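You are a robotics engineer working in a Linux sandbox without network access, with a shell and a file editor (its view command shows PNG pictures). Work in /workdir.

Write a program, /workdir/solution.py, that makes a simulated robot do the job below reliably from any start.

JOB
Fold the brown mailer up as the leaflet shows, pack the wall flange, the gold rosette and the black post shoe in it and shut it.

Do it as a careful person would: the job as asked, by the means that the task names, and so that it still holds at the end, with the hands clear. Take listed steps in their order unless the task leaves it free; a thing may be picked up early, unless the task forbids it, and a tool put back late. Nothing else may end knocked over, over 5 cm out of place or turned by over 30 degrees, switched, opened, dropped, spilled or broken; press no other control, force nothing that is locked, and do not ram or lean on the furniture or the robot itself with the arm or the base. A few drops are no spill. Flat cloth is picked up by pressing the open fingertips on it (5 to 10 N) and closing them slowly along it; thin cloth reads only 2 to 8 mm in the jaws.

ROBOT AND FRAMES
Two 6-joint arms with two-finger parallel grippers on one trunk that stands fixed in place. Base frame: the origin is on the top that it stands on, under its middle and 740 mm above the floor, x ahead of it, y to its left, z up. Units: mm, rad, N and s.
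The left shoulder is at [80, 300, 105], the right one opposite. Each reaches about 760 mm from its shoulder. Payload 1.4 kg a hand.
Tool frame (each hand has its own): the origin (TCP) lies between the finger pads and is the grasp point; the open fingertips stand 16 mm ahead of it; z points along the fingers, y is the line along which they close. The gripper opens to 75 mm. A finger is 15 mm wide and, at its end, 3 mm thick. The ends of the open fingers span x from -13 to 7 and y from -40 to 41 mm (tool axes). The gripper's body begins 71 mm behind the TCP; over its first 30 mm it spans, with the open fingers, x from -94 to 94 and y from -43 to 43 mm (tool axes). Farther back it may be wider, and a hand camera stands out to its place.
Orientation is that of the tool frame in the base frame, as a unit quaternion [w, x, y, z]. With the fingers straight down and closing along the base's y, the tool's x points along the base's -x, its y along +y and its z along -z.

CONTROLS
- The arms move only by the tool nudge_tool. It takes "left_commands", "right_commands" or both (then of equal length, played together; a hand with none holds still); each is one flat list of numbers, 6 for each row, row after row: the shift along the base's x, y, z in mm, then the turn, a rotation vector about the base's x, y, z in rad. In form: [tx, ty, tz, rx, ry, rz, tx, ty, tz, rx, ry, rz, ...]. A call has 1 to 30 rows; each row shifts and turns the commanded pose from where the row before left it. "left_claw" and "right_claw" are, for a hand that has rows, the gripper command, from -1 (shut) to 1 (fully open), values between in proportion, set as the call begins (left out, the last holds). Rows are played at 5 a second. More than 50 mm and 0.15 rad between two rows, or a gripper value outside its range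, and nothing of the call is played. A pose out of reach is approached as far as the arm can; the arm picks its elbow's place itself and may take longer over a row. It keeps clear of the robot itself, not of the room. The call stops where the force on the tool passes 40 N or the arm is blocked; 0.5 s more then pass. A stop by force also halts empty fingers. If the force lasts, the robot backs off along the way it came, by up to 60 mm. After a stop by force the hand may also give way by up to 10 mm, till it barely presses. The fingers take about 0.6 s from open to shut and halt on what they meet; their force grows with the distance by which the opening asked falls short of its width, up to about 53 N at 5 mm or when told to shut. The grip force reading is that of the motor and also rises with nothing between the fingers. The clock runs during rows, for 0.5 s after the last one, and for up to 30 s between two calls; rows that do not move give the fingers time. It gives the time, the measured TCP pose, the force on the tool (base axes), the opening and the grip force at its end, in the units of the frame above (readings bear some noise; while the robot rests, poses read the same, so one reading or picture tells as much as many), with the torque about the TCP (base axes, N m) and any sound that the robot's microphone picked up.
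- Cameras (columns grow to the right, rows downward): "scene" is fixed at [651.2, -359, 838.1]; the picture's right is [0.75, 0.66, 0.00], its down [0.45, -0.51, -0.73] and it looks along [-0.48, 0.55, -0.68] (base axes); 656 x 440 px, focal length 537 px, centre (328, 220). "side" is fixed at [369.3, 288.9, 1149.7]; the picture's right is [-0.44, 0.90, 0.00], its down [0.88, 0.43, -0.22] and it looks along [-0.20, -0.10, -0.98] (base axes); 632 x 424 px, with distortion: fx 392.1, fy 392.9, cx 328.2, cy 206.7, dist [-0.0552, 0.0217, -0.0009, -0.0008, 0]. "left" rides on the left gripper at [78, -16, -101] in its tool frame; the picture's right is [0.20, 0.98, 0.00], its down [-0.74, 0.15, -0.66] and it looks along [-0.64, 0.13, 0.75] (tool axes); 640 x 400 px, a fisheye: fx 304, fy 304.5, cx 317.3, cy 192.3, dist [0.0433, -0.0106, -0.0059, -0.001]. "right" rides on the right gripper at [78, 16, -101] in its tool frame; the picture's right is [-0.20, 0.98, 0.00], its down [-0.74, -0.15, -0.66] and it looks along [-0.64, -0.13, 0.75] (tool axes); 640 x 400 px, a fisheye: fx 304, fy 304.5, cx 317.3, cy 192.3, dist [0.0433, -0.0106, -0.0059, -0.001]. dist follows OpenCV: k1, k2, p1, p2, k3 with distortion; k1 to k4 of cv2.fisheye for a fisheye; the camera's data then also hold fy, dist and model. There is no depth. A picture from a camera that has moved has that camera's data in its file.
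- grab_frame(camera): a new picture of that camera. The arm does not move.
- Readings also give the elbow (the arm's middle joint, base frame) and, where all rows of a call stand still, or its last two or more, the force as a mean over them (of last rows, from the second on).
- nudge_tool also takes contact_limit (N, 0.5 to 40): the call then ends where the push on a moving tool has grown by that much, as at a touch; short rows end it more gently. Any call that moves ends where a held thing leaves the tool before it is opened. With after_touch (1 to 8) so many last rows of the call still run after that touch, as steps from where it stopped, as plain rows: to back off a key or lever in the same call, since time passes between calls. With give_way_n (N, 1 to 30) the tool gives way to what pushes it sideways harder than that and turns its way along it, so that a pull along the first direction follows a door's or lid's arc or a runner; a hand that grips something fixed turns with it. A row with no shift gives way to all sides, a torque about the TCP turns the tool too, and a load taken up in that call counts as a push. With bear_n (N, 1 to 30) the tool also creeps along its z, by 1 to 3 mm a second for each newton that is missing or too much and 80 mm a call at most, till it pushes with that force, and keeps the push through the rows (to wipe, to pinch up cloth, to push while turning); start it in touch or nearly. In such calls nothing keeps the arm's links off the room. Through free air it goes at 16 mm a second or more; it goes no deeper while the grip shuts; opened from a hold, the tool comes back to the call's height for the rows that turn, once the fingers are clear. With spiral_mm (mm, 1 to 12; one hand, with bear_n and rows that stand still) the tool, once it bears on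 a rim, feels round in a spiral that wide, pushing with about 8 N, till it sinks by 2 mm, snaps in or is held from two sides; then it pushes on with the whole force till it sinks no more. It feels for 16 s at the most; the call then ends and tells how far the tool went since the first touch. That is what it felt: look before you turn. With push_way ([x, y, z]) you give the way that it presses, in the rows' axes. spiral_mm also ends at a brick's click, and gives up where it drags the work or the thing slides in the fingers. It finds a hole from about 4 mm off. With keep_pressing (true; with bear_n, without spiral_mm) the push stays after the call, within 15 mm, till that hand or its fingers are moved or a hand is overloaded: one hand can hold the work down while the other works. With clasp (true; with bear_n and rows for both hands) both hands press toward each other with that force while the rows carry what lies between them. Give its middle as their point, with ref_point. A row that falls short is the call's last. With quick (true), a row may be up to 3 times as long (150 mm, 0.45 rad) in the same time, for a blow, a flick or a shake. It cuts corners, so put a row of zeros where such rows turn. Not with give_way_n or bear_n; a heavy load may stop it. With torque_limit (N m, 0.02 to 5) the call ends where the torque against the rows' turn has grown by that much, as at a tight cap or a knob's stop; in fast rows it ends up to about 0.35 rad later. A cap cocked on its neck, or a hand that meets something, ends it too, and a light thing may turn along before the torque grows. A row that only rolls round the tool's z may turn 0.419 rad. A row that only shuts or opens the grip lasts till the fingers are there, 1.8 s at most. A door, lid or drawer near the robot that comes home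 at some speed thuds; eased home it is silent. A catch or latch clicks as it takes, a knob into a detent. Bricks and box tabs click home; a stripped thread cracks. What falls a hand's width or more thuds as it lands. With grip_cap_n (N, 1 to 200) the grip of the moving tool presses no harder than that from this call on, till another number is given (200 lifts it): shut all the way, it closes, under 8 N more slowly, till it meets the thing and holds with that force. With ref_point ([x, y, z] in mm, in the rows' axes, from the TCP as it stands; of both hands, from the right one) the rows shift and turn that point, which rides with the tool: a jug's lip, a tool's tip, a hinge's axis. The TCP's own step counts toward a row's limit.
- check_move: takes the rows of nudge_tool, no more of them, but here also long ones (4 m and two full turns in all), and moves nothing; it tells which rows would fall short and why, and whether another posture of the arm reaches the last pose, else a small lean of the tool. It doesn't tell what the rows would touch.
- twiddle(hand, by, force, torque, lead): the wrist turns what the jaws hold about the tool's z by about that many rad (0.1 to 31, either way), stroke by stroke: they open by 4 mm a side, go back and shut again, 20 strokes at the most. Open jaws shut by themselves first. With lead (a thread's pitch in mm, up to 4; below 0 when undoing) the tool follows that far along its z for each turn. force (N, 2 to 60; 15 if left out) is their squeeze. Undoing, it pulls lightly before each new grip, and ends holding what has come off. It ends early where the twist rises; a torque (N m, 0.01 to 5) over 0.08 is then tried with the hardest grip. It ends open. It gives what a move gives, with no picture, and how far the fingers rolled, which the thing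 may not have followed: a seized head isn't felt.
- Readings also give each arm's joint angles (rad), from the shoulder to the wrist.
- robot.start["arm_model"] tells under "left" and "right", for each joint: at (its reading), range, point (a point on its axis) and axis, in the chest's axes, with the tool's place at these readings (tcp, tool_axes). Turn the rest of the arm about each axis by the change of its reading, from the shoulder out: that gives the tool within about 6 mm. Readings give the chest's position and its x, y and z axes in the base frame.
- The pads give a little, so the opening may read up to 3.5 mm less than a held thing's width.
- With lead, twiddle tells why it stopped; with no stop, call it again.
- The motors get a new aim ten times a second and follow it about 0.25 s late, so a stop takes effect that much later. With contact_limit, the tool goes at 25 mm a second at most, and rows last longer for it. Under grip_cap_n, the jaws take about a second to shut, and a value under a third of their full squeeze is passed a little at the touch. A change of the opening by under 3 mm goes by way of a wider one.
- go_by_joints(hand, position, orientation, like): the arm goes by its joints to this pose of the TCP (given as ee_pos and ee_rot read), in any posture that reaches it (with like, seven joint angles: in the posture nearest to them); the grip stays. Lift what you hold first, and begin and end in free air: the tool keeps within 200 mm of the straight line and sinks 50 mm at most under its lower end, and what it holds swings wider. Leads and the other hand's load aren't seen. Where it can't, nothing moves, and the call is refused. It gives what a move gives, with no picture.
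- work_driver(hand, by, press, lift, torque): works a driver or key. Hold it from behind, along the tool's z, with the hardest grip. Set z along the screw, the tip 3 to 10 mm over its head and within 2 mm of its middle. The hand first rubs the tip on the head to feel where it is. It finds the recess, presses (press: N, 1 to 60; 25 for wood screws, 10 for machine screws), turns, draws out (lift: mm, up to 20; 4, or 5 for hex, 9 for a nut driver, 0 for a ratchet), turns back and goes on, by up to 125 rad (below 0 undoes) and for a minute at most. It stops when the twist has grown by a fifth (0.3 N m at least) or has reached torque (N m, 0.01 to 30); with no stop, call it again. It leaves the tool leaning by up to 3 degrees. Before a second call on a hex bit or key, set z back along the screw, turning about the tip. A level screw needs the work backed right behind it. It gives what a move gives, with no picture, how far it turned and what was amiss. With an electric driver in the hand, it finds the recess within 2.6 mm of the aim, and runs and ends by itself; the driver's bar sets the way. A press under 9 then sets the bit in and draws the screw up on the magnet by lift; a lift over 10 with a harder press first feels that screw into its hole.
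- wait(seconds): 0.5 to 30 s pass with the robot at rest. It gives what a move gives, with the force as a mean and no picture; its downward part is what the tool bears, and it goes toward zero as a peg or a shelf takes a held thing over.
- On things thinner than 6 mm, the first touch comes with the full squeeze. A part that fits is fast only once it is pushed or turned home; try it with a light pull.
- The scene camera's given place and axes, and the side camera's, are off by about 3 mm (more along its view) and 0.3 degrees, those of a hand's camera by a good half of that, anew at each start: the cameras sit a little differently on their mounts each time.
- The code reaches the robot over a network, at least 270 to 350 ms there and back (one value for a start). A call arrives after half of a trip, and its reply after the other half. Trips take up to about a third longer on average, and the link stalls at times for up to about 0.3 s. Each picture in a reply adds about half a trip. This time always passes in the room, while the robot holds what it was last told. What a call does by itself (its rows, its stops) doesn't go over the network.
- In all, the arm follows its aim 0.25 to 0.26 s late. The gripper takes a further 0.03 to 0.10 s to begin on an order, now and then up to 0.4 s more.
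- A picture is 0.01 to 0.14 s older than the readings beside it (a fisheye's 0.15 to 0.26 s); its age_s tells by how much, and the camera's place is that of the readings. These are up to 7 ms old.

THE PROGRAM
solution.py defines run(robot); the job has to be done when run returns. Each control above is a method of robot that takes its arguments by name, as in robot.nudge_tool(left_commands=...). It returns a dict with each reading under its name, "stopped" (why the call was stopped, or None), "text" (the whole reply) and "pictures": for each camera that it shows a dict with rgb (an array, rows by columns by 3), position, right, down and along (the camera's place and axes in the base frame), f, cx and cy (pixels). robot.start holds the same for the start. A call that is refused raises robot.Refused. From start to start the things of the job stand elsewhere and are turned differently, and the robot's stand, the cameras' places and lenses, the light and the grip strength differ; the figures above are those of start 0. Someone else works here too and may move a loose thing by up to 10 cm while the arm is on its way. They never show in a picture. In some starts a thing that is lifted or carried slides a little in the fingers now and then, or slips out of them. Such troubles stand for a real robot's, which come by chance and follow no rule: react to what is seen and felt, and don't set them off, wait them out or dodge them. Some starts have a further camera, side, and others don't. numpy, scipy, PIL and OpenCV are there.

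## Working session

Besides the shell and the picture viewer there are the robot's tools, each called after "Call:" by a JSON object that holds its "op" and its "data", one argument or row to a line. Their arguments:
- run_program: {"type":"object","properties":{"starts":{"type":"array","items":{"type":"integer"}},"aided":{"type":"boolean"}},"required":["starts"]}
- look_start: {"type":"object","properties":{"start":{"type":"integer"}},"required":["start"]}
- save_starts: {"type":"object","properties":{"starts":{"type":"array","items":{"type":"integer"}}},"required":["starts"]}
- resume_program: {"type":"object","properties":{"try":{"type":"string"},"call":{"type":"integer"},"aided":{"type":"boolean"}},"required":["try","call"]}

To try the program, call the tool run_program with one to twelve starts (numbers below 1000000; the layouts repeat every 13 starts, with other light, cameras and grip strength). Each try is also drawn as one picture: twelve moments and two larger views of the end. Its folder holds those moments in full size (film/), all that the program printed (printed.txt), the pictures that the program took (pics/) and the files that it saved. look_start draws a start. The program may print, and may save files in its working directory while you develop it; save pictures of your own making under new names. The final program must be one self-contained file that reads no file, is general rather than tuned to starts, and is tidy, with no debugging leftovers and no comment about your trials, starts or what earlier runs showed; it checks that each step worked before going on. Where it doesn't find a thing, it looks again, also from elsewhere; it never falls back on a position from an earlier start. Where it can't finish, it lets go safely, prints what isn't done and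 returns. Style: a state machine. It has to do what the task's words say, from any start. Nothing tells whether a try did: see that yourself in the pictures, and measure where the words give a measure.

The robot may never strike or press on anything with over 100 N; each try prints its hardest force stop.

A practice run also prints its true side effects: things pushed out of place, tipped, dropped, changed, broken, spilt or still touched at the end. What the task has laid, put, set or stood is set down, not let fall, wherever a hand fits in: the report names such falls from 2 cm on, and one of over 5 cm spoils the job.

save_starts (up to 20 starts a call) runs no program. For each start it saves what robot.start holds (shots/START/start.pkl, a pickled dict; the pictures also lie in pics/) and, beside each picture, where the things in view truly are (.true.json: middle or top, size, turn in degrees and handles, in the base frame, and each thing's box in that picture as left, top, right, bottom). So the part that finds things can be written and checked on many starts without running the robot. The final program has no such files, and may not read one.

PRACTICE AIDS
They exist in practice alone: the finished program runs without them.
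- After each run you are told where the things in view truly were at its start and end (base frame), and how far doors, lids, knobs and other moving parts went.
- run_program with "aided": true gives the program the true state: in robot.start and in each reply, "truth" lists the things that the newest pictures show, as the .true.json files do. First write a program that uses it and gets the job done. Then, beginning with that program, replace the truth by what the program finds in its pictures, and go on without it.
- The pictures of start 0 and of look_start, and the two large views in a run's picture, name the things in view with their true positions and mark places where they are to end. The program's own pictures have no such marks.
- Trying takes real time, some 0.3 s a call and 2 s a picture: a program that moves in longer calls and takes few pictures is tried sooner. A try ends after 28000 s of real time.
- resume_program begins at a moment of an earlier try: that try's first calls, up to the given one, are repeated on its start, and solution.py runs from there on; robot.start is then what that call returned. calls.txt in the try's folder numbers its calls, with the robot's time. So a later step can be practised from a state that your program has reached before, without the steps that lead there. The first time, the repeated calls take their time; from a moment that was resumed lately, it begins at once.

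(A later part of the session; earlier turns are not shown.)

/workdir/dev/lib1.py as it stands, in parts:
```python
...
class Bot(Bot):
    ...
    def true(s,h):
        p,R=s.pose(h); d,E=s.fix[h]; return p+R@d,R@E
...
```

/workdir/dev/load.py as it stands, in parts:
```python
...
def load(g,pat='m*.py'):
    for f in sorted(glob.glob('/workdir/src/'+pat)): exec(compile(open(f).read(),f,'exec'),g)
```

```bash
cd /workdir; cat src/m5_eyes.py | sed -n 1,125p; sed -n 150,405p src/m3_sight.py
```

```text
# ------------------------------------------------------------------------------------- looking

ANYWHERE = grid(range(40, 300, 16), range(-330, 331, 16), range(0, 360, 6))        # places of the mailer
NEARBY = grid(range(-132, 133, 12), range(-132, 133, 12), range(-60, 61, 6))
TABLE_MIDDLE, TABLE_REACH = vec(180, 0, 0), (240, 760)
TOUR = grid((230, 20), (560, 280, -280, -560), [0])[[0, 4, 1, 3, 7, 2]]
SURE = 0.5      # a part that fits this well is taken to be there
FAINT = {ROSETTE: 0.27, SHOE: 0.3, FLANGE: 0.42}        # and this well, it may be there


class Eyes:
    """Takes pictures and brings the world up to date with them."""

    def __init__(self, body, world):
        self.body, self.world = body, world
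        pictures = body.robot.start["pictures"]
        self.cameras = {name: Camera(name, body.arms.get(name)) for name in pictures}
        self.mounts = {hand: View(self.cameras[hand], pictures[hand], body.arms).mount for hand in HANDS}
        self.tracker = None

    def view(self, name):
        return View(self.cameras[name], self.body.robot.grab_frame(camera=name)["pictures"][name], self.body.arms)

    def fixed_views(self):
        return [self.view(name) for name in self.cameras if name not in HANDS]

    def view_of(self, hand, points, unlike=(), steep=25):
        """Take the hand to where its camera sees these points well; returns the view from there in a list, if it got there."""
        others = [view.q for view in unlike if view.camera.name == hand]
        pose = self.body.planner.vantage(hand, self.mounts[hand], points, others, steep)
        if pose is not None:
            with suppress(Setback):
                self.body.travel(hand, pose, 75)
                self.body.wait(0.5)
                return [self.view(hand)]
        return []

    def mailer_points(self):
        return carry(self.world.pose, card_points(self.world.angles))

    def survey(self, with_hands):
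        """Find the flat blank, and learn from it how the arms and cameras truly stand."""
        tracker = self.tracker = Tracker(self.world, list(self.cameras.values()))
        self.world.place = None
        views = self.fixed_views()
        for hand in HANDS if with_hands else ():
            views += self.view_of(hand, TABLE_MIDDLE + 200 * RING)
            self.body.park(hand)
        self.world.place = TABLE_MIDDLE
        if not tracker.update(views, {}, ANYWHERE):
            self.world.place = None
            raise Setback("the mailer is not to be seen")
        for hand in HANDS:
            taken, fitted = [], 0
            for _ in range(5):
                for view in self.view_of(hand, self.mailer_points(), taken):
                    taken.append(view)
                    if not fitted:
                        tracker.align_wrist(view)
                    fitted += tracker.update([view], {})
            self.body.park(hand)
            if fitted < 3 or not tracker.update(self.fixed_views(), {}):
                raise Setback("the mailer did not lie still for the survey")

    def look(self, hands, ranges):
        """Find the mailer again after these hands have worked on it; ranges tell what has become of some of its hinges."""
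        world, tracker, ranges = self.world, self.tracker, dict(ranges)

        def doubt(name):
            if name in ranges:
                return 10
            if name == "lid" and world.angles["back"] > 10:
                return 3
            return 2 if abs(world.angles[name]) > 5 else 0.7

        tracker.loosen({name: doubt(name) for name in free_hinges(world.angles)})
        tracker.loosen({"place": (5, 5, 2.5), **{arm: Arm.drift for arm in self.body.arms.values()}})
        views, taken, found = [self.view(hand) for hand in hands], [], False
        for hand in (hands[0], hands[0], OTHER[hands[0]]):
            fresh = self.view_of(hand, self.mailer_points(), taken)
            views, taken = views + fresh + (self.fixed_views() if ranges or taken or not fresh else []), taken + fresh
            if tracker.update(views, ranges) or (not found and self.find_again(views + self.fixed_views(), ranges)):
                views, found = [], True
                if not ranges:
                    return
            ranges = {name: (low - 10, high + 10) for name, (low, high) in ranges.items()}
        if not found:
            raise Unseen("the mailer cannot be made out")

    def find_again(self, views, ranges):
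        self.tracker.loosen({"place": (20, 20, 6)})
        return self.tracker.update(views, ranges, self.world.place + NEARBY)

    def confirm(self, hand):
        """A last look before a stroke, since the mailer may have been moved while the hand was on its way."""
        tracker, angles, views = self.tracker, self.world.angles, [self.view(hand)]
        tracker.loosen({"place": (1.5, 1.5, 0.5), self.body.arms[hand]: Arm.drift})
        tracker.loosen({name: 1.0 for name in free_hinges(angles) if abs(angles[name]) > 5 or name == "lid"})
        if tracker.support(views)[0] < 40 or not tracker.update(views, {}):
            views += self.fixed_views()
            if tracker.support(views)[0] > 60 and not tracker.update(views, {}):
                raise Setback("the mailer is not where it was")

    def confirm_part(self, hand, name):
        """The same for a part."""
        planned = self.world.parts[name]
        spot, fit = find_part([self.view(hand)], name, planned + grid(range(-12, 13, 4), range(-12, 13, 4), [0]))
        self.world.parts[name] = spot
        if fit < SURE - 0.05 or norm(spot - planned) > 16:
            raise Lost(name)

    def find_parts(self, names):
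        """Look for parts from close by: where they were, where the fixed cameras suggest, and then all over the table.

        What may be one of them is looked at again from elsewhere. The flange is told last, since the others are as
        round as it and it has no colour of its own."""
        world, missing, taken = self.world, [name for name in (ROSETTE, SHOE, FLANGE) if name in names], []

        def search(views, name, centre, reach):
            return find_part(views, name, world.spots(centre, reach, set(world.parts) - set(missing)))

        def guesses():
            yield from [world.parts[name] for name in missing if name in world.parts]
        """How far along each ray from the origin the card begins (inf for nowhere), and which way it faces there."""
        normals = self.planes[..., :3] @ np.swapaxes(poses[:, :3, :3], 1, 2)
        reach = self.planes[..., 3] + (normals * poses[:, None, :3, 3]).sum(-1)
        depth, facing = np.full(len(rays), np.inf), np.zeros((len(rays), 3))
        for panel, normal, offset in zip(PANELS.values(), normals, reach):
            count = 2 + len(panel.reach)
            slope = normal[:count] @ rays.T + 1e-9
            crossing = offset[:count, None] / slope
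            enter = np.where(slope < 0, crossing, 0).max(0)
            hit = (enter < np.where(slope > 0, crossing, np.inf).min(0)) & (enter < depth)
            depth[hit], facing[hit] = enter[hit], normal[0] * np.sign(slope[0, hit])[:, None]
        return depth, facing


OUTLINE = Outline()


class Edges:
    """Those edges of the mailer that a view should show, as points in the camera's axes."""

    def __init__(self, view, place, angles, unsure=()):
        o = OUTLINE
        self.view, self.box = view, inverse(view.pose) @ on_table(place)
        self.poses = self.box @ np.array(list(unfold(angles).values()))
        bend = np.array([0.0] + [angles[name] for name in HINGES])[o.crease]
        left_out = o.hangs[:, [o.names.index(name) for name in unsure]].any(1)
        picked = np.flatnonzero(((o.crease == 0) | (bend > 20)) & ~left_out[o.panel])
        picked, face = np.tile(picked, 2), np.repeat((0.0, CARD), len(picked))
        pose = self.poses[o.panel[picked]]
        inset = face / 2 * np.tan(np.radians(np.minimum(bend[picked], 120) / 2))
        local = o.points[picked] + face[:, None] * EZ - inset[:, None] * o.normals[picked]
        points = (pose[:, :3, :3] @ local[..., None])[..., 0] + pose[:, :3, 3]
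        out, up = (pose[:, :3, :3] @ o.normals[picked, :, None])[..., 0], pose[:, :3, 2] * np.sign(face - 1)[:, None]
        keep = np.flatnonzero(((points * out).sum(1) < 0) | ((points * up).sum(1) < 0))
        keep = keep[view.shows(points[keep])]
        points, picked, tangents = points[keep], picked[keep], cross(out, up)[keep]
        length = norm(points)
        rays = points / length[:, None]
        across = cross(rays, tangents)
        self.weights = norm(across)
        across /= self.weights[:, None] + 1e-9
        aside = 2.5 / view.focal[0] * across
        depth, facing = (a.reshape(3, len(rays), *a.shape[1:]) for a in
                         o.cast(self.poses, np.vstack([rays, rays - aside, rays + aside])))
        card = np.isfinite(depth[1:]) * 1.0
        step = np.abs(np.subtract(*np.minimum(depth[1:], 1e4)))
        keep = (depth[0] > length - 2) & (self.weights > 0.35) & ((step > 12) | ((facing[1] * facing[2]).sum(1) < 0.9))
        self.points, self.across, self.weights = points[keep], across[keep], self.weights[keep]
        self.panel = o.panel[picked[keep]]
        self.side = (card[0] - card[1])[keep]       # 1 where there is card on the near side only, -1 on the far side only
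        self.pixels = view.pixels(self.points)
        tangents = view.pixels(self.points + 0.5 * tangents[keep]) - self.pixels
        self.tangents = tangents / norm(tangents)[:, None]
        normals = self.tangents[:, ::-1] * (1, -1)
        self.scale = 2 * ((view.pixels(self.points + 0.5 * self.across) - self.pixels) * normals).sum(1)      # px per mm
        self.normals, self.scale = normals * np.sign(self.scale)[:, None], np.abs(self.scale)

    def evidence(self, reach):
        """Offsets across the edges, up to reach pixels, and for each edge and offset how much speaks for an edge there."""
        offsets = np.arange(-2 * np.ceil(reach) - 8, 2 * np.ceil(reach) + 9) / 2
        spots = (self.pixels[:, None, None] + offsets[:, None, None] * self.normals[:, None, None]
                 + np.arange(-2, 3, 2)[:, None] * self.tangents[:, None, None])
        light, yellow, _ = np.moveaxis(sample(self.view.shades, spots).mean(2), -1, 0)
        count = len(offsets) - 16

        def at(values, offset):
            return values[:, 8 + offset:8 + offset + count]

        rise = at(light, 2) - at(light, -2) - 0.25 * (at(light, 6) - at(light, -6))
        rise = rise ** 2 / (rise ** 2 + 0.06 ** 2)
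        drop = sum(at(yellow, -k) - at(yellow, k) for k in (2, 4, 6)) / 3
        drop = np.tanh(self.side[:, None] * drop / 0.07)
        return at(offsets[None], 0)[0], 1.5 * rise - 0.6 + np.where(self.side[:, None], 1.5 * drop - 0.5, 0)

    def support(self, slack=1.0):
        """For each edge, what speaks for it within slack pixels."""
        offsets, evidence = self.evidence(slack)
        return self.weights * (evidence - 0.5 * (offsets / slack) ** 2).max(1, initial=-9)

    def turning(self, axis, about):
        """By how many pixels each edge moves per degree of a turn."""
        return self.scale * (cross(axis, self.points - about) * self.across).sum(1) * DEGREE

    def shifting(self, direction):
        return self.scale * (self.across @ direction)

    def slopes(self):
        """How the edges move with the mailer's place, with its hinge angles, with the camera and with its arm."""
        view, box, camera, seen = self.view, self.box, self.view.camera, inverse(self.view.pose)
        slopes = {"place": [self.shifting(axis) for axis in seen[:3, :2].T] + [self.turning(box[:3, 2], box[:3, 3])]}
        for i, (name, pose) in enumerate(zip(HINGES, self.poses[1:]), 1):
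            axis, hinge = pose[:3, :3] @ PANELS[name].axis, carry(pose, PANELS[name].hinge[None])
            slopes[name] = [OUTLINE.hangs[self.panel, i] * self.turning(axis, hinge)]
        slopes[view] = slopes[camera] = ([-self.shifting(axis) for axis in np.eye(3)]
                                         + [-self.turning(axis, 0) for axis in np.eye(3)])
        if camera.arm:
            links = camera.arm.links(view.q)
            points, axes = carry(seen, np.array(links.points)), np.array(links.axes) @ seen[:3, :3].T
            slopes[camera.arm] = ([-self.turning(axis, point) / DEGREE for axis, point in zip(axes, points)]
                                  + [-self.shifting(axis) for axis in seen[:3, :3].T]
                                  + [-self.turning(axis, points[0]) for axis in seen[:3, :3].T])
        return slopes


def rim_points(angles):
    """Points a little inside the mailer's cut edges, then as many a little outside, in its own axes."""
    o = OUTLINE
    cut = np.flatnonzero(o.crease == 0)[::3]
    poses = np.array(list(unfold(angles).values()))[o.panel[cut]]
    inside, outside = (carry(poses, (o.points[cut] + away * o.normals[cut] + CARD / 2 * EZ)[:, None]) for away in (-12, 12))
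    free = card_gap(angles, outside, 0) > 6
    return np.vstack([inside[free, 0], outside[free, 0]])


def cardness(views, places, points):
    """How well rim points, set at each of these places, part what looks like card in the views from what does not."""
    return np.concatenate([sum(view.cardness(carry(inverse(view.pose) @ on_table(batch), points)) for view in views)
                           for batch in np.array_split(places, len(places) // 2000 + 1)])


def spans_of(sizes, first=0):
    ends = first + np.cumsum(list(sizes.values()), dtype=int)
    return {key: np.arange(end - size, end) for (key, size), end in zip(sizes.items(), ends)}


class Tracker:
    """Estimates the mailer's place and hinge angles along with the offsets of arms and cameras, and how sure it is of them."""

    def __init__(self, world, cameras):
        self.world = world
        self.devices = cameras + [camera.arm for camera in cameras if camera.arm]
        doubts = {"place": (20, 20, 6), **dict.fromkeys(HINGES, (0.3,)), **{device: device.doubt for device in self.devices}}
        self.spans = spans_of({key: len(doubt) for key, doubt in doubts.items()})
        self.covariance = np.diag(np.concatenate(list(doubts.values())) ** 2)
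        self.state = np.zeros(len(self.covariance))

    @property
    def state(self):
        angles = [self.world.angles[name] for name in HINGES]
        return np.concatenate([self.world.place, angles] + [device.offsets for device in self.devices])

    @state.setter
    def state(self, values):
        self.world.place = values[self.spans["place"]]
        self.world.angles.update({name: values[self.spans[name][0]] for name in HINGES})
        for device in self.devices:
            device.offsets = values[self.spans[device]]

    def loosen(self, doubts):
        for key, doubt in doubts.items():
            self.covariance[self.spans[key], self.spans[key]] += np.square(doubt)

    def edges(self, views, unsure=()):
        return [Edges(view, self.world.place, self.world.angles, unsure) for view in views]

    def support(self, views, slack=1.0, unsure=(), only=None):
        """How much of the edges, or of those that turn with one crease, the views should show, and what speaks for them."""
        amount = total = 0.0
        for edges in self.edges(views, unsure):
            counted = 1 if only is None else OUTLINE.hangs[edges.panel, OUTLINE.names.index(only)]
            amount, total = amount + (counted * edges.weights).sum(), total + (counted * edges.support(slack)).sum()
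        return amount, total

    def fit(self, views, blurs, unsure=()):
        """Adjust everything till the model's edges lie on those in the views; returns the covariance that is left."""
        size = len(self.covariance)
        spans = {**self.spans, **spans_of(dict.fromkeys(views, 6), size)}
        root = block_diag(np.linalg.cholesky(self.covariance), *[np.diag(VIEW_DOUBT)] * len(views))
        start, change = np.pad(self.state, (0, 6 * len(views))), np.zeros(len(root))
        for view in views:
            view.offsets = np.zeros(6)
        for blur in blurs:
            slopes, weights, evidence = [], [], []
            for edges in self.edges(views, unsure):
                slopes.append(np.zeros((len(edges.points), len(root))))
                for key, columns in edges.slopes().items():
                    slopes[-1][:, spans[key]] = np.transpose(columns)
                offsets, speaks = edges.evidence(3 * blur + 2)
                weights.append(0.25 * edges.weights)
                evidence.append(speaks)
            slopes, weights, likely = np.vstack(slopes) @ root, np.concatenate(weights), np.exp(1.3 * np.vstack(evidence))
            step = np.zeros(len(root))
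            for _ in range(6):
                away = offsets - (slopes @ step)[:, None]
                share = likely * np.exp(-0.5 * (away / blur) ** 2) + 1e-9
                share /= share.sum(1, keepdims=True)
                pull = (share * away).sum(1)
                sharp = np.clip(1 - ((share * away ** 2).sum(1) - pull ** 2) / blur ** 2, 0.1, 1)
                hessian = slopes.T @ (slopes * (weights * sharp / blur ** 2)[:, None]) + np.eye(len(root))
                step += np.linalg.solve(hessian, slopes.T @ (weights * pull / blur ** 2) - change - step)
            change += step
            values = start + root @ change
            self.state = values[:size]
            for view in views:
                view.offsets = values[spans[view]]
        return (root @ np.linalg.solve(hessian, root.T))[:size, :size]

    def search(self, views, places, unsure=(), count=6):
        """Try the mailer at these places; the most card-like are fitted, and the best of those becomes its place."""
        scores, before, trials = cardness(views, places, rim_points(self.world.angles)), self.state, []
        for _ in range(count):
            self.world.place = best = places[scores.argmax()]
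            scores[norm((places - best)[:, :2]) + 2 * np.abs(wrap(places[:, 2] - best[2])) < 30] = -np.inf
            self.fit(views, (12, 7, 4, 2), unsure)
            trials.append((self.support(views, 2, unsure)[1], self.world.place))
            self.state = before
        self.world.place = max(trials, key=lambda trial: trial[0])[1]

    def sweep(self, views, name, low, high, unsure):
        """Set a hinge to the angle in this range that the views speak for most, and near ties to what was expected."""
        expected, scores = self.world.angles[name], {}
        for angle in np.arange(low, high + 1, 3.0):
            self.world.angles[name] = angle
            scores[angle] = self.support(views, 3, unsure)[1] - np.interp(abs(angle - expected), (0, 25, 150), (0, 10, 18))
        self.world.angles[name] = max(scores, key=scores.get)

    def bears_out(self, views, least, unsure=(), only=None):
        amount, total = self.support(views, 1.5, unsure, only)
        return total > 0.3 * amount + least

    def update(self, views, ranges, places=None):
        """Take the views in, with some hinges anywhere in their ranges; tells whether the model fits them.

        If it does not, nothing is changed. If it does, the hinges that the views show well are taken off ranges."""
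        before, expected, unsure = self.state, dict(self.world.angles), [name for name in HINGES if name in ranges]
        if places is not None:
            self.search(views, places, unsure)
        offsets = self.state[3 + len(HINGES):]

        def refit():
            self.state = np.r_[self.state[:3 + len(HINGES)], offsets]
            return self.fit(views, (6, 3, 1.5, 1), unsure)

        self.fit(views, (12, 7, 4, 2), unsure)
        while unsure:
            name = unsure.pop(0)
            self.sweep(views, name, *ranges[name], unsure)
        covariance = refit()
        unsure = [name for name in ranges if not self.bears_out(views, 3, only=name)]
        if unsure:
            self.world.angles.update({name: expected[name] for name in unsure})
            covariance = refit()
        if not self.bears_out(views, 10, unsure):
            self.state = before
            return False
        self.covariance = covariance
        for name in set(ranges) - set(unsure):
            del ranges[name]
        return True

    def align_wrist(self, view):
        """A first guess of a wrist's offsets, from a view of the mailer by its camera."""
        arm, points = view.camera.arm, carry(self.world.pose, rim_points(self.world.angles))
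        offsets = np.pad(np.radians(grid(*[np.arange(-12, 12.1, 1.5)] * 3)), ((0, 0), (3, 6)))
        poses = forward(arm.hand, view.q + offsets[:, :6] + sag(arm.hand, view.q)).pose
        arm.offsets = offsets[view.cardness(carry(inverse(poses @ view.mount), points)).argmax()]
```

```bash
cd /workdir; ls runs | awk -F_start '{ if ($2!="" && (($2%13)==8 || ($2%13)==11)) print $0, $2%13}' | tail -24; cat src/m2_mailer.py | sed -n 1,147p | grep -nE 'BOARD|def |^[A-Z_]+ =' | head -40; grep -n BOARD src/m3b_parts.py src/m0_head.py; for d in runs/085_start14308 runs/085_start14311 runs/086_start15608 runs/086_start15611; do echo $d; grep -E '^(##|!!|END|STOP)' $d/log.txt | cut -c1-150; done
```

```text
002_start11 11
075_start8 8
076_start11 11
077_start11 11
081_start39011 11
082_start14308 8
082_start14311 11
086_start15608 8
086_start15611 11
087_start16908 8
087_start16911 11
088_start16908 8
088_start16911 11
088_start18211 11
6:CARD = 3.0
17:    def __post_init__(self):
29:    def covers(self, point):
33:def cut_blank():
34:    def strip(half, near, far):
47:        def side(parent, near, far, half_near, half_far):
60:PANELS = cut_blank()
61:HINGES = [name for name in PANELS if name != "base"]
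64:def kind(name):
68:def label(name):
72:def unfold(angles):
78:def panel_poses(angles):
86:def card_gap(angles, centres, radii, skip=()):
97:def card_points(angles, spacing=45):
108:def side_wall(s):
113:def is_locked(angles, s):
117:def free_hinges(angles):
121:def set_after(held):
126:def held_for(rest):
143:PARTS = {FLANGE: Part(54, 17, 10, [(27, 8), (21, 13), (12.5, 17)], (43, 21)),
146:BOARD = vec(110, 260, 15)       # the board that they lie on, in a row
147:LADEN_BOARD = BOARD * (0.5, 0.5, 2.2)       # how far it reaches from the middle of its underside, with the parts on it
runs/085_start14308
runs/085_start14311
runs/086_start15608
## 0 SURVEY t0 wall0 cpu1
## 42 FIND_PARTS t57 wall64 cpu5
## 48 FLAPS t66 wall75 cpu6
!! 192 Setback in folding up the front wall and the back ears: the stroke is out of reach.
!! 204 Setback in folding up the front wall and the back ears: the stroke is out of reach.
!! 215 Setback in folding up the front wall and the back ears: the stroke is out of reach.
!! 228 Setback in folding up the front wall and the back ears: the stroke is out of reach.
!! 239 Setback in folding up the front wall and the back ears: the stroke is out of reach.
!! 252 Setback in folding up the front wall and the back ears: the stroke is out of reach.
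!! 265 Setback in folding up the front wall and the back ears: a move was stopped.
!! 336 Setback in folding up the front wall and the back ears: a fingertip has landed on the card's edge.
!! 446 Stopped: no progress in folding up the front wall and the back ears. Not done: folding up the front wall and the back ears; raising the back wa
END 446 FLAPS t933 wall1149 cpu168 setbacks 8 rss328
runs/086_start15611
## 0 SURVEY t0 wall0 cpu1
## 39 FIND_PARTS t59 wall64 cpu6
## 44 FLAPS t67 wall73 cpu7
## 262 BACK_WALL t590 wall751 cpu95
## 286 STATION t660 wall822 cpu100
## 300 EARS t691 wall860 cpu105
## 475 SIDE_WALLS t1042 wall1223 cpu143
!! 553 Setback in rolling in the side walls: the tabs did not click home.
## 650 STATION t1415 wall1649 cpu194
## 664 PACK t1447 wall1683 cpu201
## 725 LID_FLAPS t1564 wall1793 cpu217
## 887 WINGS t1887 wall2165 cpu256
## 907 TUCK t1935 wall2211 cpu262
## 947 INSPECT t2010 wall2291 cpu268
!! 957 The mailer is folded, packed and shut.
END 957 DONE t2038 wall2307 cpu269 setbacks 1 rss367grep: runs/085_start14308/log.txt: No such file or directory
grep: runs/085_start14311/log.txt: No such file or directory
```

```bash
cd /workdir; for d in runs/082_start14308 runs/082_start14311 runs/081_start39011 runs/075_start8; do echo $d; grep -E '^(##|!!|END|STOP)' $d/log.txt | cut -c1-150; done; cat runs/087_start16908/printed.txt | cut -c1-140 | head -50; grep -hE '^  = .*back=' runs/086_start1560[0-7]/log.txt | grep -oE ' back=[0-9/]+' | awk -F= '{print $2}' | awk -F/ '$1<60 && $1>20 {print $NF}' | sort -n | uniq -c | tr '\n' ' '
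```

```text
runs/082_start14308
## 0 SURVEY t0 wall0 cpu1
## 41 FIND_PARTS t52 wall51 cpu4
## 46 FLAPS t59 wall58 cpu5
!! 287 Setback in folding up the front wall and the back ears: the stroke is out of reach.
## 403 BACK_WALL t764 wall901 cpu94
## 419 FLAPS t794 wall945 cpu100
## 448 BACK_WALL t866 wall1045 cpu112
!! 451 Setback in raising the back wall: the stroke is out of reach.
!! 476 Setback in raising the back wall: the stroke is out of reach.
!! 571 Setback in raising the back wall: there is no way to raise the back wall.
## 595 STATION t1264 wall1498 cpu196
## 609 EARS t1295 wall1525 cpu199
!! 620 Setback in folding in the front ears: a fingertip has landed on the card's edge.
## 852 SIDE_WALLS t1776 wall2170 cpu246
!! 918 Setback in rolling in the side walls: the tabs did not click home.
## 1016 STATION t2083 wall2510 cpu270
## 1032 PACK t2114 wall2536 cpu275
!! 1037 Setback in packing the parts: the wall flange is not between the pads.
!! 1052 Setback in packing the parts: the wall flange is not between the pads.
!! 1068 Setback in packing the parts: the wall flange is not between the pads.
!! 1099 Setback in packing the parts: the gold rosette is not where it was.
!! 1117 Setback in packing the parts: the gold rosette is not where it was.
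!! 1118 Stopped: too much went wrong in packing the parts. Not done: packing the parts; folding the tuck flap and the wings; bringing the wings in; sh
END 1118 PACK t2289 wall2678 cpu293 setbacks 11 rss953
runs/082_start14311
## 0 SURVEY t0 wall0 cpu1
## 39 FIND_PARTS t57 wall62 cpu5
## 44 FLAPS t65 wall70 cpu6
## 279 BACK_WALL t590 wall694 cpu77
## 301 STATION t655 wall780 cpu80
## 315 EARS t688 wall818 cpu83
!! ROUTE 482 left -4 -10 18
## 487 SIDE_WALLS t1039 wall1274 cpu115
!! 562 Setback in rolling in the side walls: the tabs did not click home.
## 672 STATION t1406 wall1699 cpu139
## 688 PACK t1437 wall1741 cpu143
## 746 LID_FLAPS t1544 wall1914 cpu158
## 845 WINGS t1732 wall2239 cpu174
## 865 TUCK t1775 wall2291 cpu180
## 906 INSPECT t1848 wall2380 cpu184
!! 917 The mailer is folded, packed and shut.
END 917 DONE t1878 wall2400 cpu186 setbacks 1 rss362
runs/081_start39011
## 0 SURVEY t0 wall0 cpu1
## 45 FIND_PARTS t66 wall65 cpu7
## 51 FLAPS t76 wall77 cpu8
!! 180 Setback in folding up the front wall and the back ears: a move was stopped.
## 282 BACK_WALL t633 wall855 cpu115
## 305 STATION t682 wall908 cpu120
## 319 EARS t714 wall937 cpu124
!! 508 Stopped: the mailer can no longer be made out. Not done: folding in the front ears; rolling in the side walls; packing the parts; folding the t
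END 508 EARS t1150 wall1478 cpu209 setbacks 1 rss245
runs/075_start8
   65 s  prise up the back ear
  106 s  fold the back ear
  139 s  slide the mailer
  166 s  slide the mailer
  191 s  prise up the front wall
  226 s  prise up the front wall
  255 s  setback in folding up the front wall and the back ears: a move was stopped
  265 s  prise up the front wall
  274 s  setback in folding up the front wall and the back ears: the stroke is out of reach
  280 s  prise up the front wall
  308 s  setback in folding up the front wall and the back ears: a move was stopped
  317 s  slide the mailer
  346 s  prise up the front wall
  372 s  setback in folding up the front wall and the back ears: a move was stopped
  382 s  slide the mailer
  416 s  slide the mailer
  440 s  fold the front wall
  476 s  fold the front wall
  507 s  fold the front wall
  545 s  slide the mailer
  587 s  prise up the back ear
  629 s  slide the mailer
  655 s  fold the back ear
  689 s  slide the mailer
  716 s  fold the back ear
  725 s  setback in folding up the front wall and the back ears: the arm was stopped on its way
  733 s  slide the mailer
  758 s  fold the back ear
  770 s  setback in folding up the front wall and the back ears: the stroke is out of reach
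  780 s  slide the mailer
  805 s  slide the mailer
  829 s  fold the back ear
  863 s  slide the mailer
  921 s  slide the mailer
  948 s  slide the mailer
  973 s  fold the front wall
Traceback (most recent call last):
  File "solution.py", line 2690, in run
    Job(robot).run()
    ~~~~~~~~~~~~~~^^
  File "solution.py", line 2491, in run
    self.advance()
    ~~~~~~~~~~~~^^
  File "solution.py", line 2504, in advance
    self.state = getattr(self, self.state.name.lower())()
                 ~~~~~~~~~~~~~~~~~~~~~~~~~~~~~~~~~~~~~~^^
```

View /workdir/runs/088_start16908/film.png

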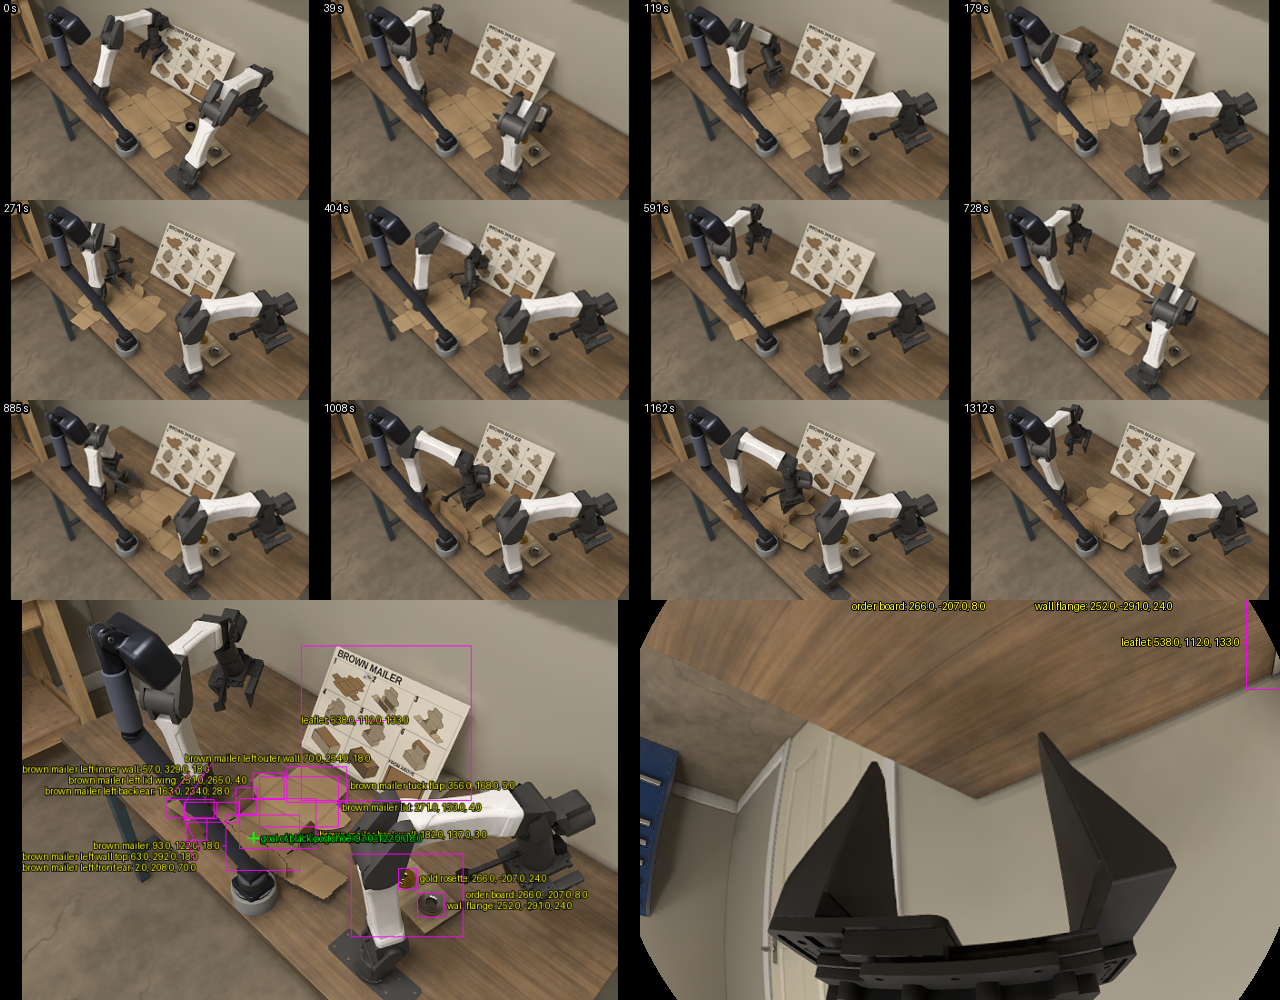

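```bash
cd /workdir; python3 - <<'E'
import json,glob
f=sorted(glob.glob('shots/8/pics/*.true.json'))[0]
for f in sorted(glob.glob('shots/8/pics/*scene*.true.json')):
    d=json.load(open(f))
    it=d if isinstance(d,list) else d.get('things',d)
    for t in it:
        if 'mailer' not in str(t.get('name')): print(t)
E
ls runs/082_start14308 runs/088_start16908; sed -n 1,178p src/m1_arm.py | grep -nE -A12 'def hand_at|def hand_spheres|^FINGER' | head -70; grep -nE -A8 'def block_gap|def on_table|def blend' src/m0_head.py src/m2_mailer.py; sed -n 125,165p src/m5_eyes.py
```

```text
{'name': 'wall flange', 'centre': [252.0, -291.0, 24.0], 'size': [54.0, 54.0, 17.0], 'yaw': -10.0, 'tilt': 0, 'foot_top_z': [15.0, 32.0], 'box': [372, 262, 385, 271]}
{'name': 'gold rosette', 'centre': [266.0, -207.0, 24.0], 'size': [50.0, 50.0, 17.0], 'yaw': -10.0, 'tilt': 0, 'foot_top_z': [15.0, 32.0], 'box': [362, 252, 374, 261]}
{'name': 'black post shoe', 'centre': [281.0, -124.0, 23.0], 'size': [48.0, 48.0, 16.0], 'yaw': -10.0, 'tilt': 0, 'foot_top_z': [15.0, 31.0]}
{'name': 'order board', 'centre': [266.0, -207.0, 8.0], 'size': [110.0, 260.0, 15.0], 'yaw': -10.0, 'tilt': 0, 'foot_top_z': [0.0, 15.0], 'box': [343, 243, 395, 279]}
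{'name': 'leaflet', 'centre': [538.0, 112.0, 133.0], 'size': [420.0, 193.0, 265.0], 'yaw': -87.0, 'tilt': 0, 'foot_top_z': [0.0, 265.0], 'box': [324, 149, 407, 236]}
runs/082_start14308:
calls.txt
film
film.png
j000.pkl
j041.pkl
j046.pkl
j064.pkl
j085.pkl
j1016.pkl
j1032.pkl
j1042.pkl
j1046.pkl
j1058.pkl
j1062.pkl
j1073.pkl
j1077.pkl
j1096.pkl
j1104.pkl
j1115.pkl
j126.pkl
j145.pkl
j160.pkl
j177.pkl
j208.pkl
j236.pkl
j251.pkl
j266.pkl
j284.pkl
j293.pkl
j306.pkl
j321.pkl
j348.pkl
j370.pkl
j385.pkl
j403.pkl
j419.pkl
j432.pkl
j448.pkl
j458.pkl
j472.pkl
j482.pkl
j496.pkl
j522.pkl
j539.pkl
j554.pkl
j567.pkl
j571.pkl
j595.pkl
j609.pkl
j633.pkl
j662.pkl
j677.pkl
j701.pkl
j732.pkl
j750.pkl
j764.pkl
j791.pkl
j819.pkl
j833.pkl
j852.pkl
j865.pkl
j933.pkl
j970.pkl
j984.pkl
log.txt
p001.pkl
p002.pkl
p005.pkl
p008.pkl
p011.pkl
p014.pkl
p017.pkl
p019.pkl
p020.pkl
p023.pkl
p027.pkl
p031.pkl
p035.pkl
p038.pkl
p040.pkl
p041.pkl
p042.pkl
p043.pkl
p046.pkl
p049.pkl
p059.pkl
p062.pkl
p063.pkl
p064.pkl
p066.pkl
p075.pkl
p078.pkl
p079.pkl
p080.pkl
p083.pkl
p084.pkl
p085.pkl
p087.pkl
p095.pkl
p098.pkl
p100.pkl
p1012.pkl
p1013.pkl
p1016.pkl
p1020.pkl
p1028.pkl
p1032.pkl
p1034.pkl
p1039.pkl
p1042.pkl
p1046.pkl
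p1049.pkl
p1054.pkl
p1058.pkl
p1062.pkl
p1065.pkl
p1070.pkl
p1073.pkl
p1077.pkl
p108.pkl
p1080.pkl
p1086.pkl
p1092.pkl
p1095.pkl
p1096.pkl
p1099.pkl
p1100.pkl
p1104.pkl
p1108.pkl
p1109.pkl
p111.pkl
p1110.pkl
p1115.pkl
p1117.pkl
p114.pkl
p122.pkl
p126.pkl
p130.pkl
p140.pkl
p143.pkl
p144.pkl
p145.pkl
p148.pkl
p156.pkl
p160.pkl
p163.pkl
p172.pkl
p175.pkl
p176.pkl
p177.pkl
p179.pkl
p180.pkl
p181.pkl
p189.pkl
p192.pkl
p196.pkl
p204.pkl
p208.pkl
p211.pkl
p220.pkl
p223.pkl
p224.pkl
p225.pkl
p229.pkl
p230.pkl
p231.pkl
p234.pkl
p235.pkl
p236.pkl
p239.pkl
p247.pkl
p251.pkl
p254.pkl
p262.pkl
p266.pkl
p268.pkl
p278.pkl
p282.pkl
p283.pkl
p284.pkl
p286.pkl
p288.pkl
p291.pkl
p292.pkl
p293.pkl
p295.pkl
p303.pkl
p306.pkl
p309.pkl
p317.pkl
p321.pkl
p323.pkl
p332.pkl
p336.pkl
p337.pkl
p338.pkl
p341.pkl
p342.pkl
p343.pkl
p346.pkl
p347.pkl
p348.pkl
p351.pkl
p360.pkl
p363.pkl
p364.pkl
p365.pkl
p368.pkl
p369.pkl
p370.pkl
p372.pkl
p381.pkl
p385.pkl
p389.pkl
p398.pkl
p401.pkl
p402.pkl
p403.pkl
p406.pkl
p414.pkl
p417.pkl
p418.pkl
p419.pkl
p421.pkl
p429.pkl
p432.pkl
p434.pkl
p443.pkl
p446.pkl
p447.pkl
p448.pkl
p450.pkl
p452.pkl
p456.pkl
p457.pkl
p458.pkl
p461.pkl
p469.pkl
p472.pkl
p475.pkl
p477.pkl
p480.pkl
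p481.pkl
p482.pkl
p484.pkl
p493.pkl
p496.pkl
p499.pkl
p515.pkl
p520.pkl
p521.pkl
p522.pkl
p525.pkl
p534.pkl
p537.pkl
p538.pkl
p539.pkl
p541.pkl
p542.pkl
p543.pkl
p551.pkl
p554.pkl
p556.pkl
p564.pkl
p567.pkl
p568.pkl
p571.pkl
p574.pkl
p590.pkl
p593.pkl
p594.pkl
p595.pkl
p597.pkl
p605.pkl
p609.pkl
p611.pkl
p612.pkl
p613.pkl
p618.pkl
p627.pkl
p628.pkl
p631.pkl
p632.pkl
p633.pkl
p636.pkl
p637.pkl
p638.pkl
p643.pkl
p656.pkl
p657.pkl
p660.pkl
p661.pkl
p662.pkl
p666.pkl
p674.pkl
p677.pkl
p679.pkl
p684.pkl
p695.pkl
p696.pkl
p699.pkl
p700.pkl
p701.pkl
p704.pkl
p710.pkl
p711.pkl
p712.pkl
p725.pkl
p726.pkl
p730.pkl
p731.pkl
p732.pkl
p735.pkl
p745.pkl
p748.pkl
p749.pkl
p750.pkl
p753.pkl
p761.pkl
p764.pkl
p767.pkl
p772.pkl
p785.pkl
p786.pkl
p789.pkl
p790.pkl
p791.pkl
p795.pkl
p800.pkl
p813.pkl
p814.pkl
p817.pkl
p818.pkl
p819.pkl
p822.pkl
p830.pkl
p833.pkl
p835.pkl
p836.pkl
p837.pkl
p847.pkl
p850.pkl
p851.pkl
p852.pkl
p854.pkl
p862.pkl
p865.pkl
p868.pkl
p877.pkl
p926.pkl
p927.pkl
p931.pkl
p932.pkl
p933.pkl
p936.pkl
p945.pkl
p964.pkl
p965.pkl
p968.pkl
p969.pkl
p970.pkl
p973.pkl
p981.pkl
p984.pkl
p986.pkl
p994.pkl
pics
printed.txt
solution.py
u002s.pkl
u005.pkl
u008.pkl
u011.pkl
u014.pkl
u017.pkl
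u020.pkl
u023.pkl
u027.pkl
u031.pkl
u035.pkl
u038.pkl
u041.pkl
u049.pkl
u064.pkl
u066.pkl
u080.pkl
u085.pkl
u087.pkl
u098.pkl
u100.pkl
u1016.pkl
u1020.pkl
u1032.pkl
u1042.pkl
u1058.pkl
u1073.pkl
u1086.pkl
u1095.pkl
u1104.pkl
u111.pkl
u114.pkl
u126.pkl
u130.pkl
u145.pkl
u148.pkl
u160.pkl
u163.pkl
u177.pkl
u179.pkl
u181.pkl
u192.pkl
u196.pkl
u208.pkl
u211.pkl
u225.pkl
u231.pkl
u236.pkl
u239.pkl
u251.pkl
u254.pkl
u266.pkl
u268.pkl
u284.pkl
u286.pkl
u293.pkl
u295.pkl
u306.pkl
u309.pkl
u321.pkl
u323.pkl
u338.pkl
u343.pkl
u348.pkl
u351.pkl
u365.pkl
u370.pkl
u372.pkl
u385.pkl
u389.pkl
u403.pkl
u406.pkl
u417.pkl
u419s.pkl
u421.pkl
u432.pkl
u434.pkl
u448.pkl
u450.pkl
u458.pkl
u461.pkl
u472.pkl
u475.pkl
u482.pkl
u484.pkl
u496.pkl
u499.pkl
u522.pkl
u525.pkl
u537.pkl
u539s.pkl
u541.pkl
u543.pkl
u554.pkl
u556.pkl
u567.pkl
u571.pkl
u574.pkl
u595.pkl
u597.pkl
u609.pkl
u611.pkl
u613.pkl
u618.pkl
u633.pkl
u636.pkl
u638.pkl
u643.pkl
u662.pkl
u666.pkl
u677.pkl
u679.pkl
u684.pkl
u701.pkl
u704.pkl
u710.pkl
u712.pkl
u732.pkl
u735.pkl
u750.pkl
u753.pkl
u764.pkl
u767.pkl
u772.pkl
u791.pkl
u795.pkl
u800.pkl
u819.pkl
u822.pkl
u833.pkl
u835.pkl
u837.pkl
u852.pkl
u854.pkl
u865.pkl
u868.pkl
u877.pkl
u933.pkl
u936.pkl
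u945.pkl
u970.pkl
u973.pkl
u984.pkl
u986.pkl
u994.pkl

runs/088_start16908:
calls.txt
film
film.png
j000.pkl
j041.pkl
j047.pkl
j066.pkl
j082.pkl
j108.pkl
j125.pkl
j142.pkl
j159.pkl
j176.pkl
j196.pkl
j226.pkl
j245.pkl
j254.pkl
j282.pkl
j295.pkl
j312.pkl
j325.pkl
j342.pkl
j356.pkl
j374.pkl
j392.pkl
j410.pkl
j423.pkl
j442.pkl
j453.pkl
j473.pkl
j489.pkl
j504.pkl
j518.pkl
j522.pkl
j541.pkl
j557.pkl
j562.pkl
j566.pkl
j571.pkl
j575.pkl
log.txt
p001.pkl
p002.pkl
p005.pkl
p008.pkl
p011.pkl
p014.pkl
p017.pkl
p019.pkl
p020.pkl
p024.pkl
p028.pkl
p032.pkl
p035.pkl
p038.pkl
p040.pkl
p041.pkl
p042.pkl
p043.pkl
p047.pkl
p051.pkl
p061.pkl
p064.pkl
p065.pkl
p066.pkl
p068.pkl
p077.pkl
p080.pkl
p081.pkl
p082.pkl
p084.pkl
p092.pkl
p095.pkl
p097.pkl
p105.pkl
p108.pkl
p110.pkl
p120.pkl
p123.pkl
p124.pkl
p125.pkl
p127.pkl
p137.pkl
p140.pkl
p141.pkl
p142.pkl
p144.pkl
p154.pkl
p157.pkl
p158.pkl
p159.pkl
p161.pkl
p171.pkl
p174.pkl
p175.pkl
p176.pkl
p178.pkl
p191.pkl
p194.pkl
p195.pkl
p196.pkl
p198.pkl
p206.pkl
p209.pkl
p214.pkl
p222.pkl
p226.pkl
p230.pkl
p239.pkl
p243.pkl
p244.pkl
p245.pkl
p247.pkl
p249.pkl
p252.pkl
p253.pkl
p254.pkl
p256.pkl
p264.pkl
p267.pkl
p270.pkl
p278.pkl
p282.pkl
p284.pkl
p292.pkl
p295.pkl
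p298.pkl
p307.pkl
p310.pkl
p311.pkl
p312.pkl
p314.pkl
p322.pkl
p325.pkl
p327.pkl
p337.pkl
p340.pkl
p341.pkl
p342.pkl
p345.pkl
p353.pkl
p356.pkl
p360.pkl
p369.pkl
p372.pkl
p373.pkl
p374.pkl
p378.pkl
p387.pkl
p390.pkl
p391.pkl
p392.pkl
p396.pkl
p405.pkl
p408.pkl
p409.pkl
p410.pkl
p412.pkl
p420.pkl
p423.pkl
p427.pkl
p435.pkl
p440.pkl
p441.pkl
p442.pkl
p446.pkl
p448.pkl
p451.pkl
p452.pkl
p453.pkl
p456.pkl
p467.pkl
p471.pkl
p472.pkl
p473.pkl
p477.pkl
p485.pkl
p486.pkl
p487.pkl
p488.pkl
p489.pkl
p491.pkl
p499.pkl
p502.pkl
p503.pkl
p504.pkl
p507.pkl
p514.pkl
p518.pkl
p519.pkl
p522.pkl
p526.pkl
p535.pkl
p539.pkl
p540.pkl
p541.pkl
p545.pkl
p553.pkl
p554.pkl
p555.pkl
p556.pkl
p557.pkl
p558.pkl
p562.pkl
p563.pkl
p566.pkl
p567.pkl
p571.pkl
p572.pkl
p575.pkl
p576.pkl
p580.pkl
pics
printed.txt
solution.py
u002s.pkl
u005.pkl
u008.pkl
u011.pkl
u014.pkl
u017.pkl
u020.pkl
u024.pkl
u028.pkl
u032.pkl
u035.pkl
u038.pkl
u041.pkl
u051.pkl
u066.pkl
u068.pkl
u082.pkl
u084.pkl
u095.pkl
u097.pkl
u108.pkl
u110.pkl
u125.pkl
u127.pkl
u142.pkl
u144.pkl
u159.pkl
u161.pkl
u176.pkl
u178.pkl
u196.pkl
u198.pkl
u209.pkl
u214.pkl
u226.pkl
u230.pkl
u245.pkl
u247.pkl
u254.pkl
u256.pkl
u267.pkl
u270.pkl
u282.pkl
u284.pkl
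u295.pkl
u298.pkl
u312.pkl
u314.pkl
u325.pkl
u327.pkl
u342.pkl
u345.pkl
u356.pkl
u360.pkl
u374.pkl
u378.pkl
u392.pkl
u396.pkl
u410.pkl
u412.pkl
u423.pkl
u427.pkl
u442.pkl
u446.pkl
u453.pkl
u456.pkl
u473.pkl
u477.pkl
u487.pkl
u489s.pkl
u491.pkl
u502.pkl
u504s.pkl
u507.pkl
u518.pkl
u522.pkl
u526.pkl
u539.pkl
u541s.pkl
u545.pkl
u555.pkl
u557s.pkl
u562.pkl
u566.pkl
u571.pkl
u575.pkl
u580.pkl
16:FINGER = np.array([(3, 4, 14, 4), (-6, 4, 14, 4), (4, 6, 26, 6.5), (-8, 6, 26, 6.5), (-20, 5, 26, 5),
17-                   (2, 9, 38, 9), (-15, 9, 38, 9), (-34, 7, 38, 7), (-1, 12, 52, 12), (-24, 12, 52, 12),
18-                   (-45, 11, 52, 11), (-62, 9, 54, 9), (-4, 15, 66, 15), (-30, 15, 66, 15), (-55, 14, 66, 14),
19-                   (-82, 12, 68, 12)], float)
20-PALM = np.array([(x, y, 86, 13) for x in (0, -27, -54, -81) for y in (-32, -11, 11, 32)]
21-                + [(-41, 0, d, 30) for d in (115, 145)]
22-                + [(-78, 0, 106, 14), (15, -4, 131, 9), (35, -7, 131, 9), (55, -11, 130, 9), (91, -16, 122, 22)], float)
23-# The corners of the larger shape that the controller keeps clear of the robot itself.
24-GUARDED = np.array([(13, 42, -6), (3, -48, -8), (-117, 42, -106), (0, 75, -86), (-69, 72, -77), (-128, -30, -94),
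25-                    (10, -68, -83), (-71, -83, -93), (103, -19, -146), (78, -26, -91), (-82, -16, -136),
26-                    (35, -16, -164), (-41, 0, -46)], float)
27-GUARD_RADII = np.array([16] * len(GUARDED) + [40] + [48] * 9, np.float32)      # then the wrist and the links
28-
--
98:def hand_spheres(hand, opening):
99-    """Centres, in the hand's axes, and radii."""
100-    fingers = [FINGER[:, :3] * (1, s, -1) + (0, s * opening / 2, 0) for s in (1, -1)]
101-    return (np.vstack(fingers + [PALM[:, :3] * (1, SIGN[hand], -1)]),
102-            np.concatenate([FINGER[:, 3], FINGER[:, 3], PALM[:, 3]]))
103-
104-
105-def along(a, b, fractions):
106-    return a[..., None, :] + (b - a)[..., None, :] * np.asarray(fractions, float)[:, None]
107-
108-
109-def arm_spheres(hand, links, opening, loaded):
110-    _, shoulder, elbow, knuckle, wrist, _ = links.points
src/m0_head.py:120:def on_table(place):
src/m0_head.py-121-    """The pose of a place (x, y, yaw) on the table."""
src/m0_head.py-122-    place = np.asarray(place, float)
src/m0_head.py-123-    return frame(rotation(EZ, np.radians(place[..., 2])), place * (1, 1, 0))
src/m0_head.py-124-
src/m0_head.py-125-
src/m0_head.py:126:def blend(a, b, steps):
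src/m0_head.py-127-    """Poses on the straight way from a (left out) to b."""
src/m0_head.py-128-    t = np.arange(1, steps + 1)[:, None] / steps
src/m0_head.py-129-    spin = Rotation.from_rotvec(t * rotvec(b[:3, :3] @ a[:3, :3].T)).as_matrix()
src/m0_head.py-130-    return list(frame(spin @ a[:3, :3], a[:3, 3] + t * (b[:3, 3] - a[:3, 3])))
src/m0_head.py-131-
src/m0_head.py-132-
src/m0_head.py-133-def hand_at(point, up, camera, tilt=0):
src/m0_head.py-134-    """The hand with its fingertips at point and its wrist along up, then tilted towards its camera."""
--
src/m0_head.py:144:def block_gap(points, pose, half):
src/m0_head.py-145-    d = np.abs((points - pose[:3, 3]) @ pose[:3, :3]) - half
src/m0_head.py-146-    return norm(np.maximum(d, 0)) + np.minimum(d.max(-1), 0)
            yield from [world.parts[name] for name in missing if name in world.parts]
            for _ in range(2):
                views = self.fixed_views()
                yield from [search(views, name, TABLE_MIDDLE, TABLE_REACH)[0] for name in missing]
                yield from TOUR

        def look_at(spot, radius):
            """Returns the spots at or near which parts that are still missing may be."""
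            hand, faint, found = LEFT if spot[1] > 0 else RIGHT, [], []
            self.body.park(OTHER[hand])
            for view in self.view_of(hand, spot + radius * RING, taken, 55):
                taken.append(view)
                for name in list(missing):
                    at, fit = search([view], name, spot, 200)
                    if fit > SURE + 0.05 and (name != FLANGE or len(missing) == 1):
                        world.parts[name] = at
                        missing.remove(name)
                        found.append(at)
                    elif fit > FAINT[name]:
                        faint.append(at)
            return faint + found if missing else []

        for guess in guesses():
            leads = look_at(guess, 120)
            for radius in (50, 80, 50):
                leads = leads and look_at(leads[0], radius)
            if not missing:
                return
        raise GiveUp("not to be found: the " + ", the ".join(missing))

    def sees_packed(self, hand, name):
        """Whether a part shows in the mailer."""
        world, views = self.world, [self.view(hand)]
        spots = world.spots(world.pose[:3, 3], 90, set(PARTS) - {name})
        spots = spots[world.holds(spots)]
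        for tries in itertools.count():
            if find_part(views[-1:], name, spots)[1] > SURE - 0.05:
                return True
            if tries == 2:
                return False
            views += self.view_of(hand, spots[::20], views, 70)
```

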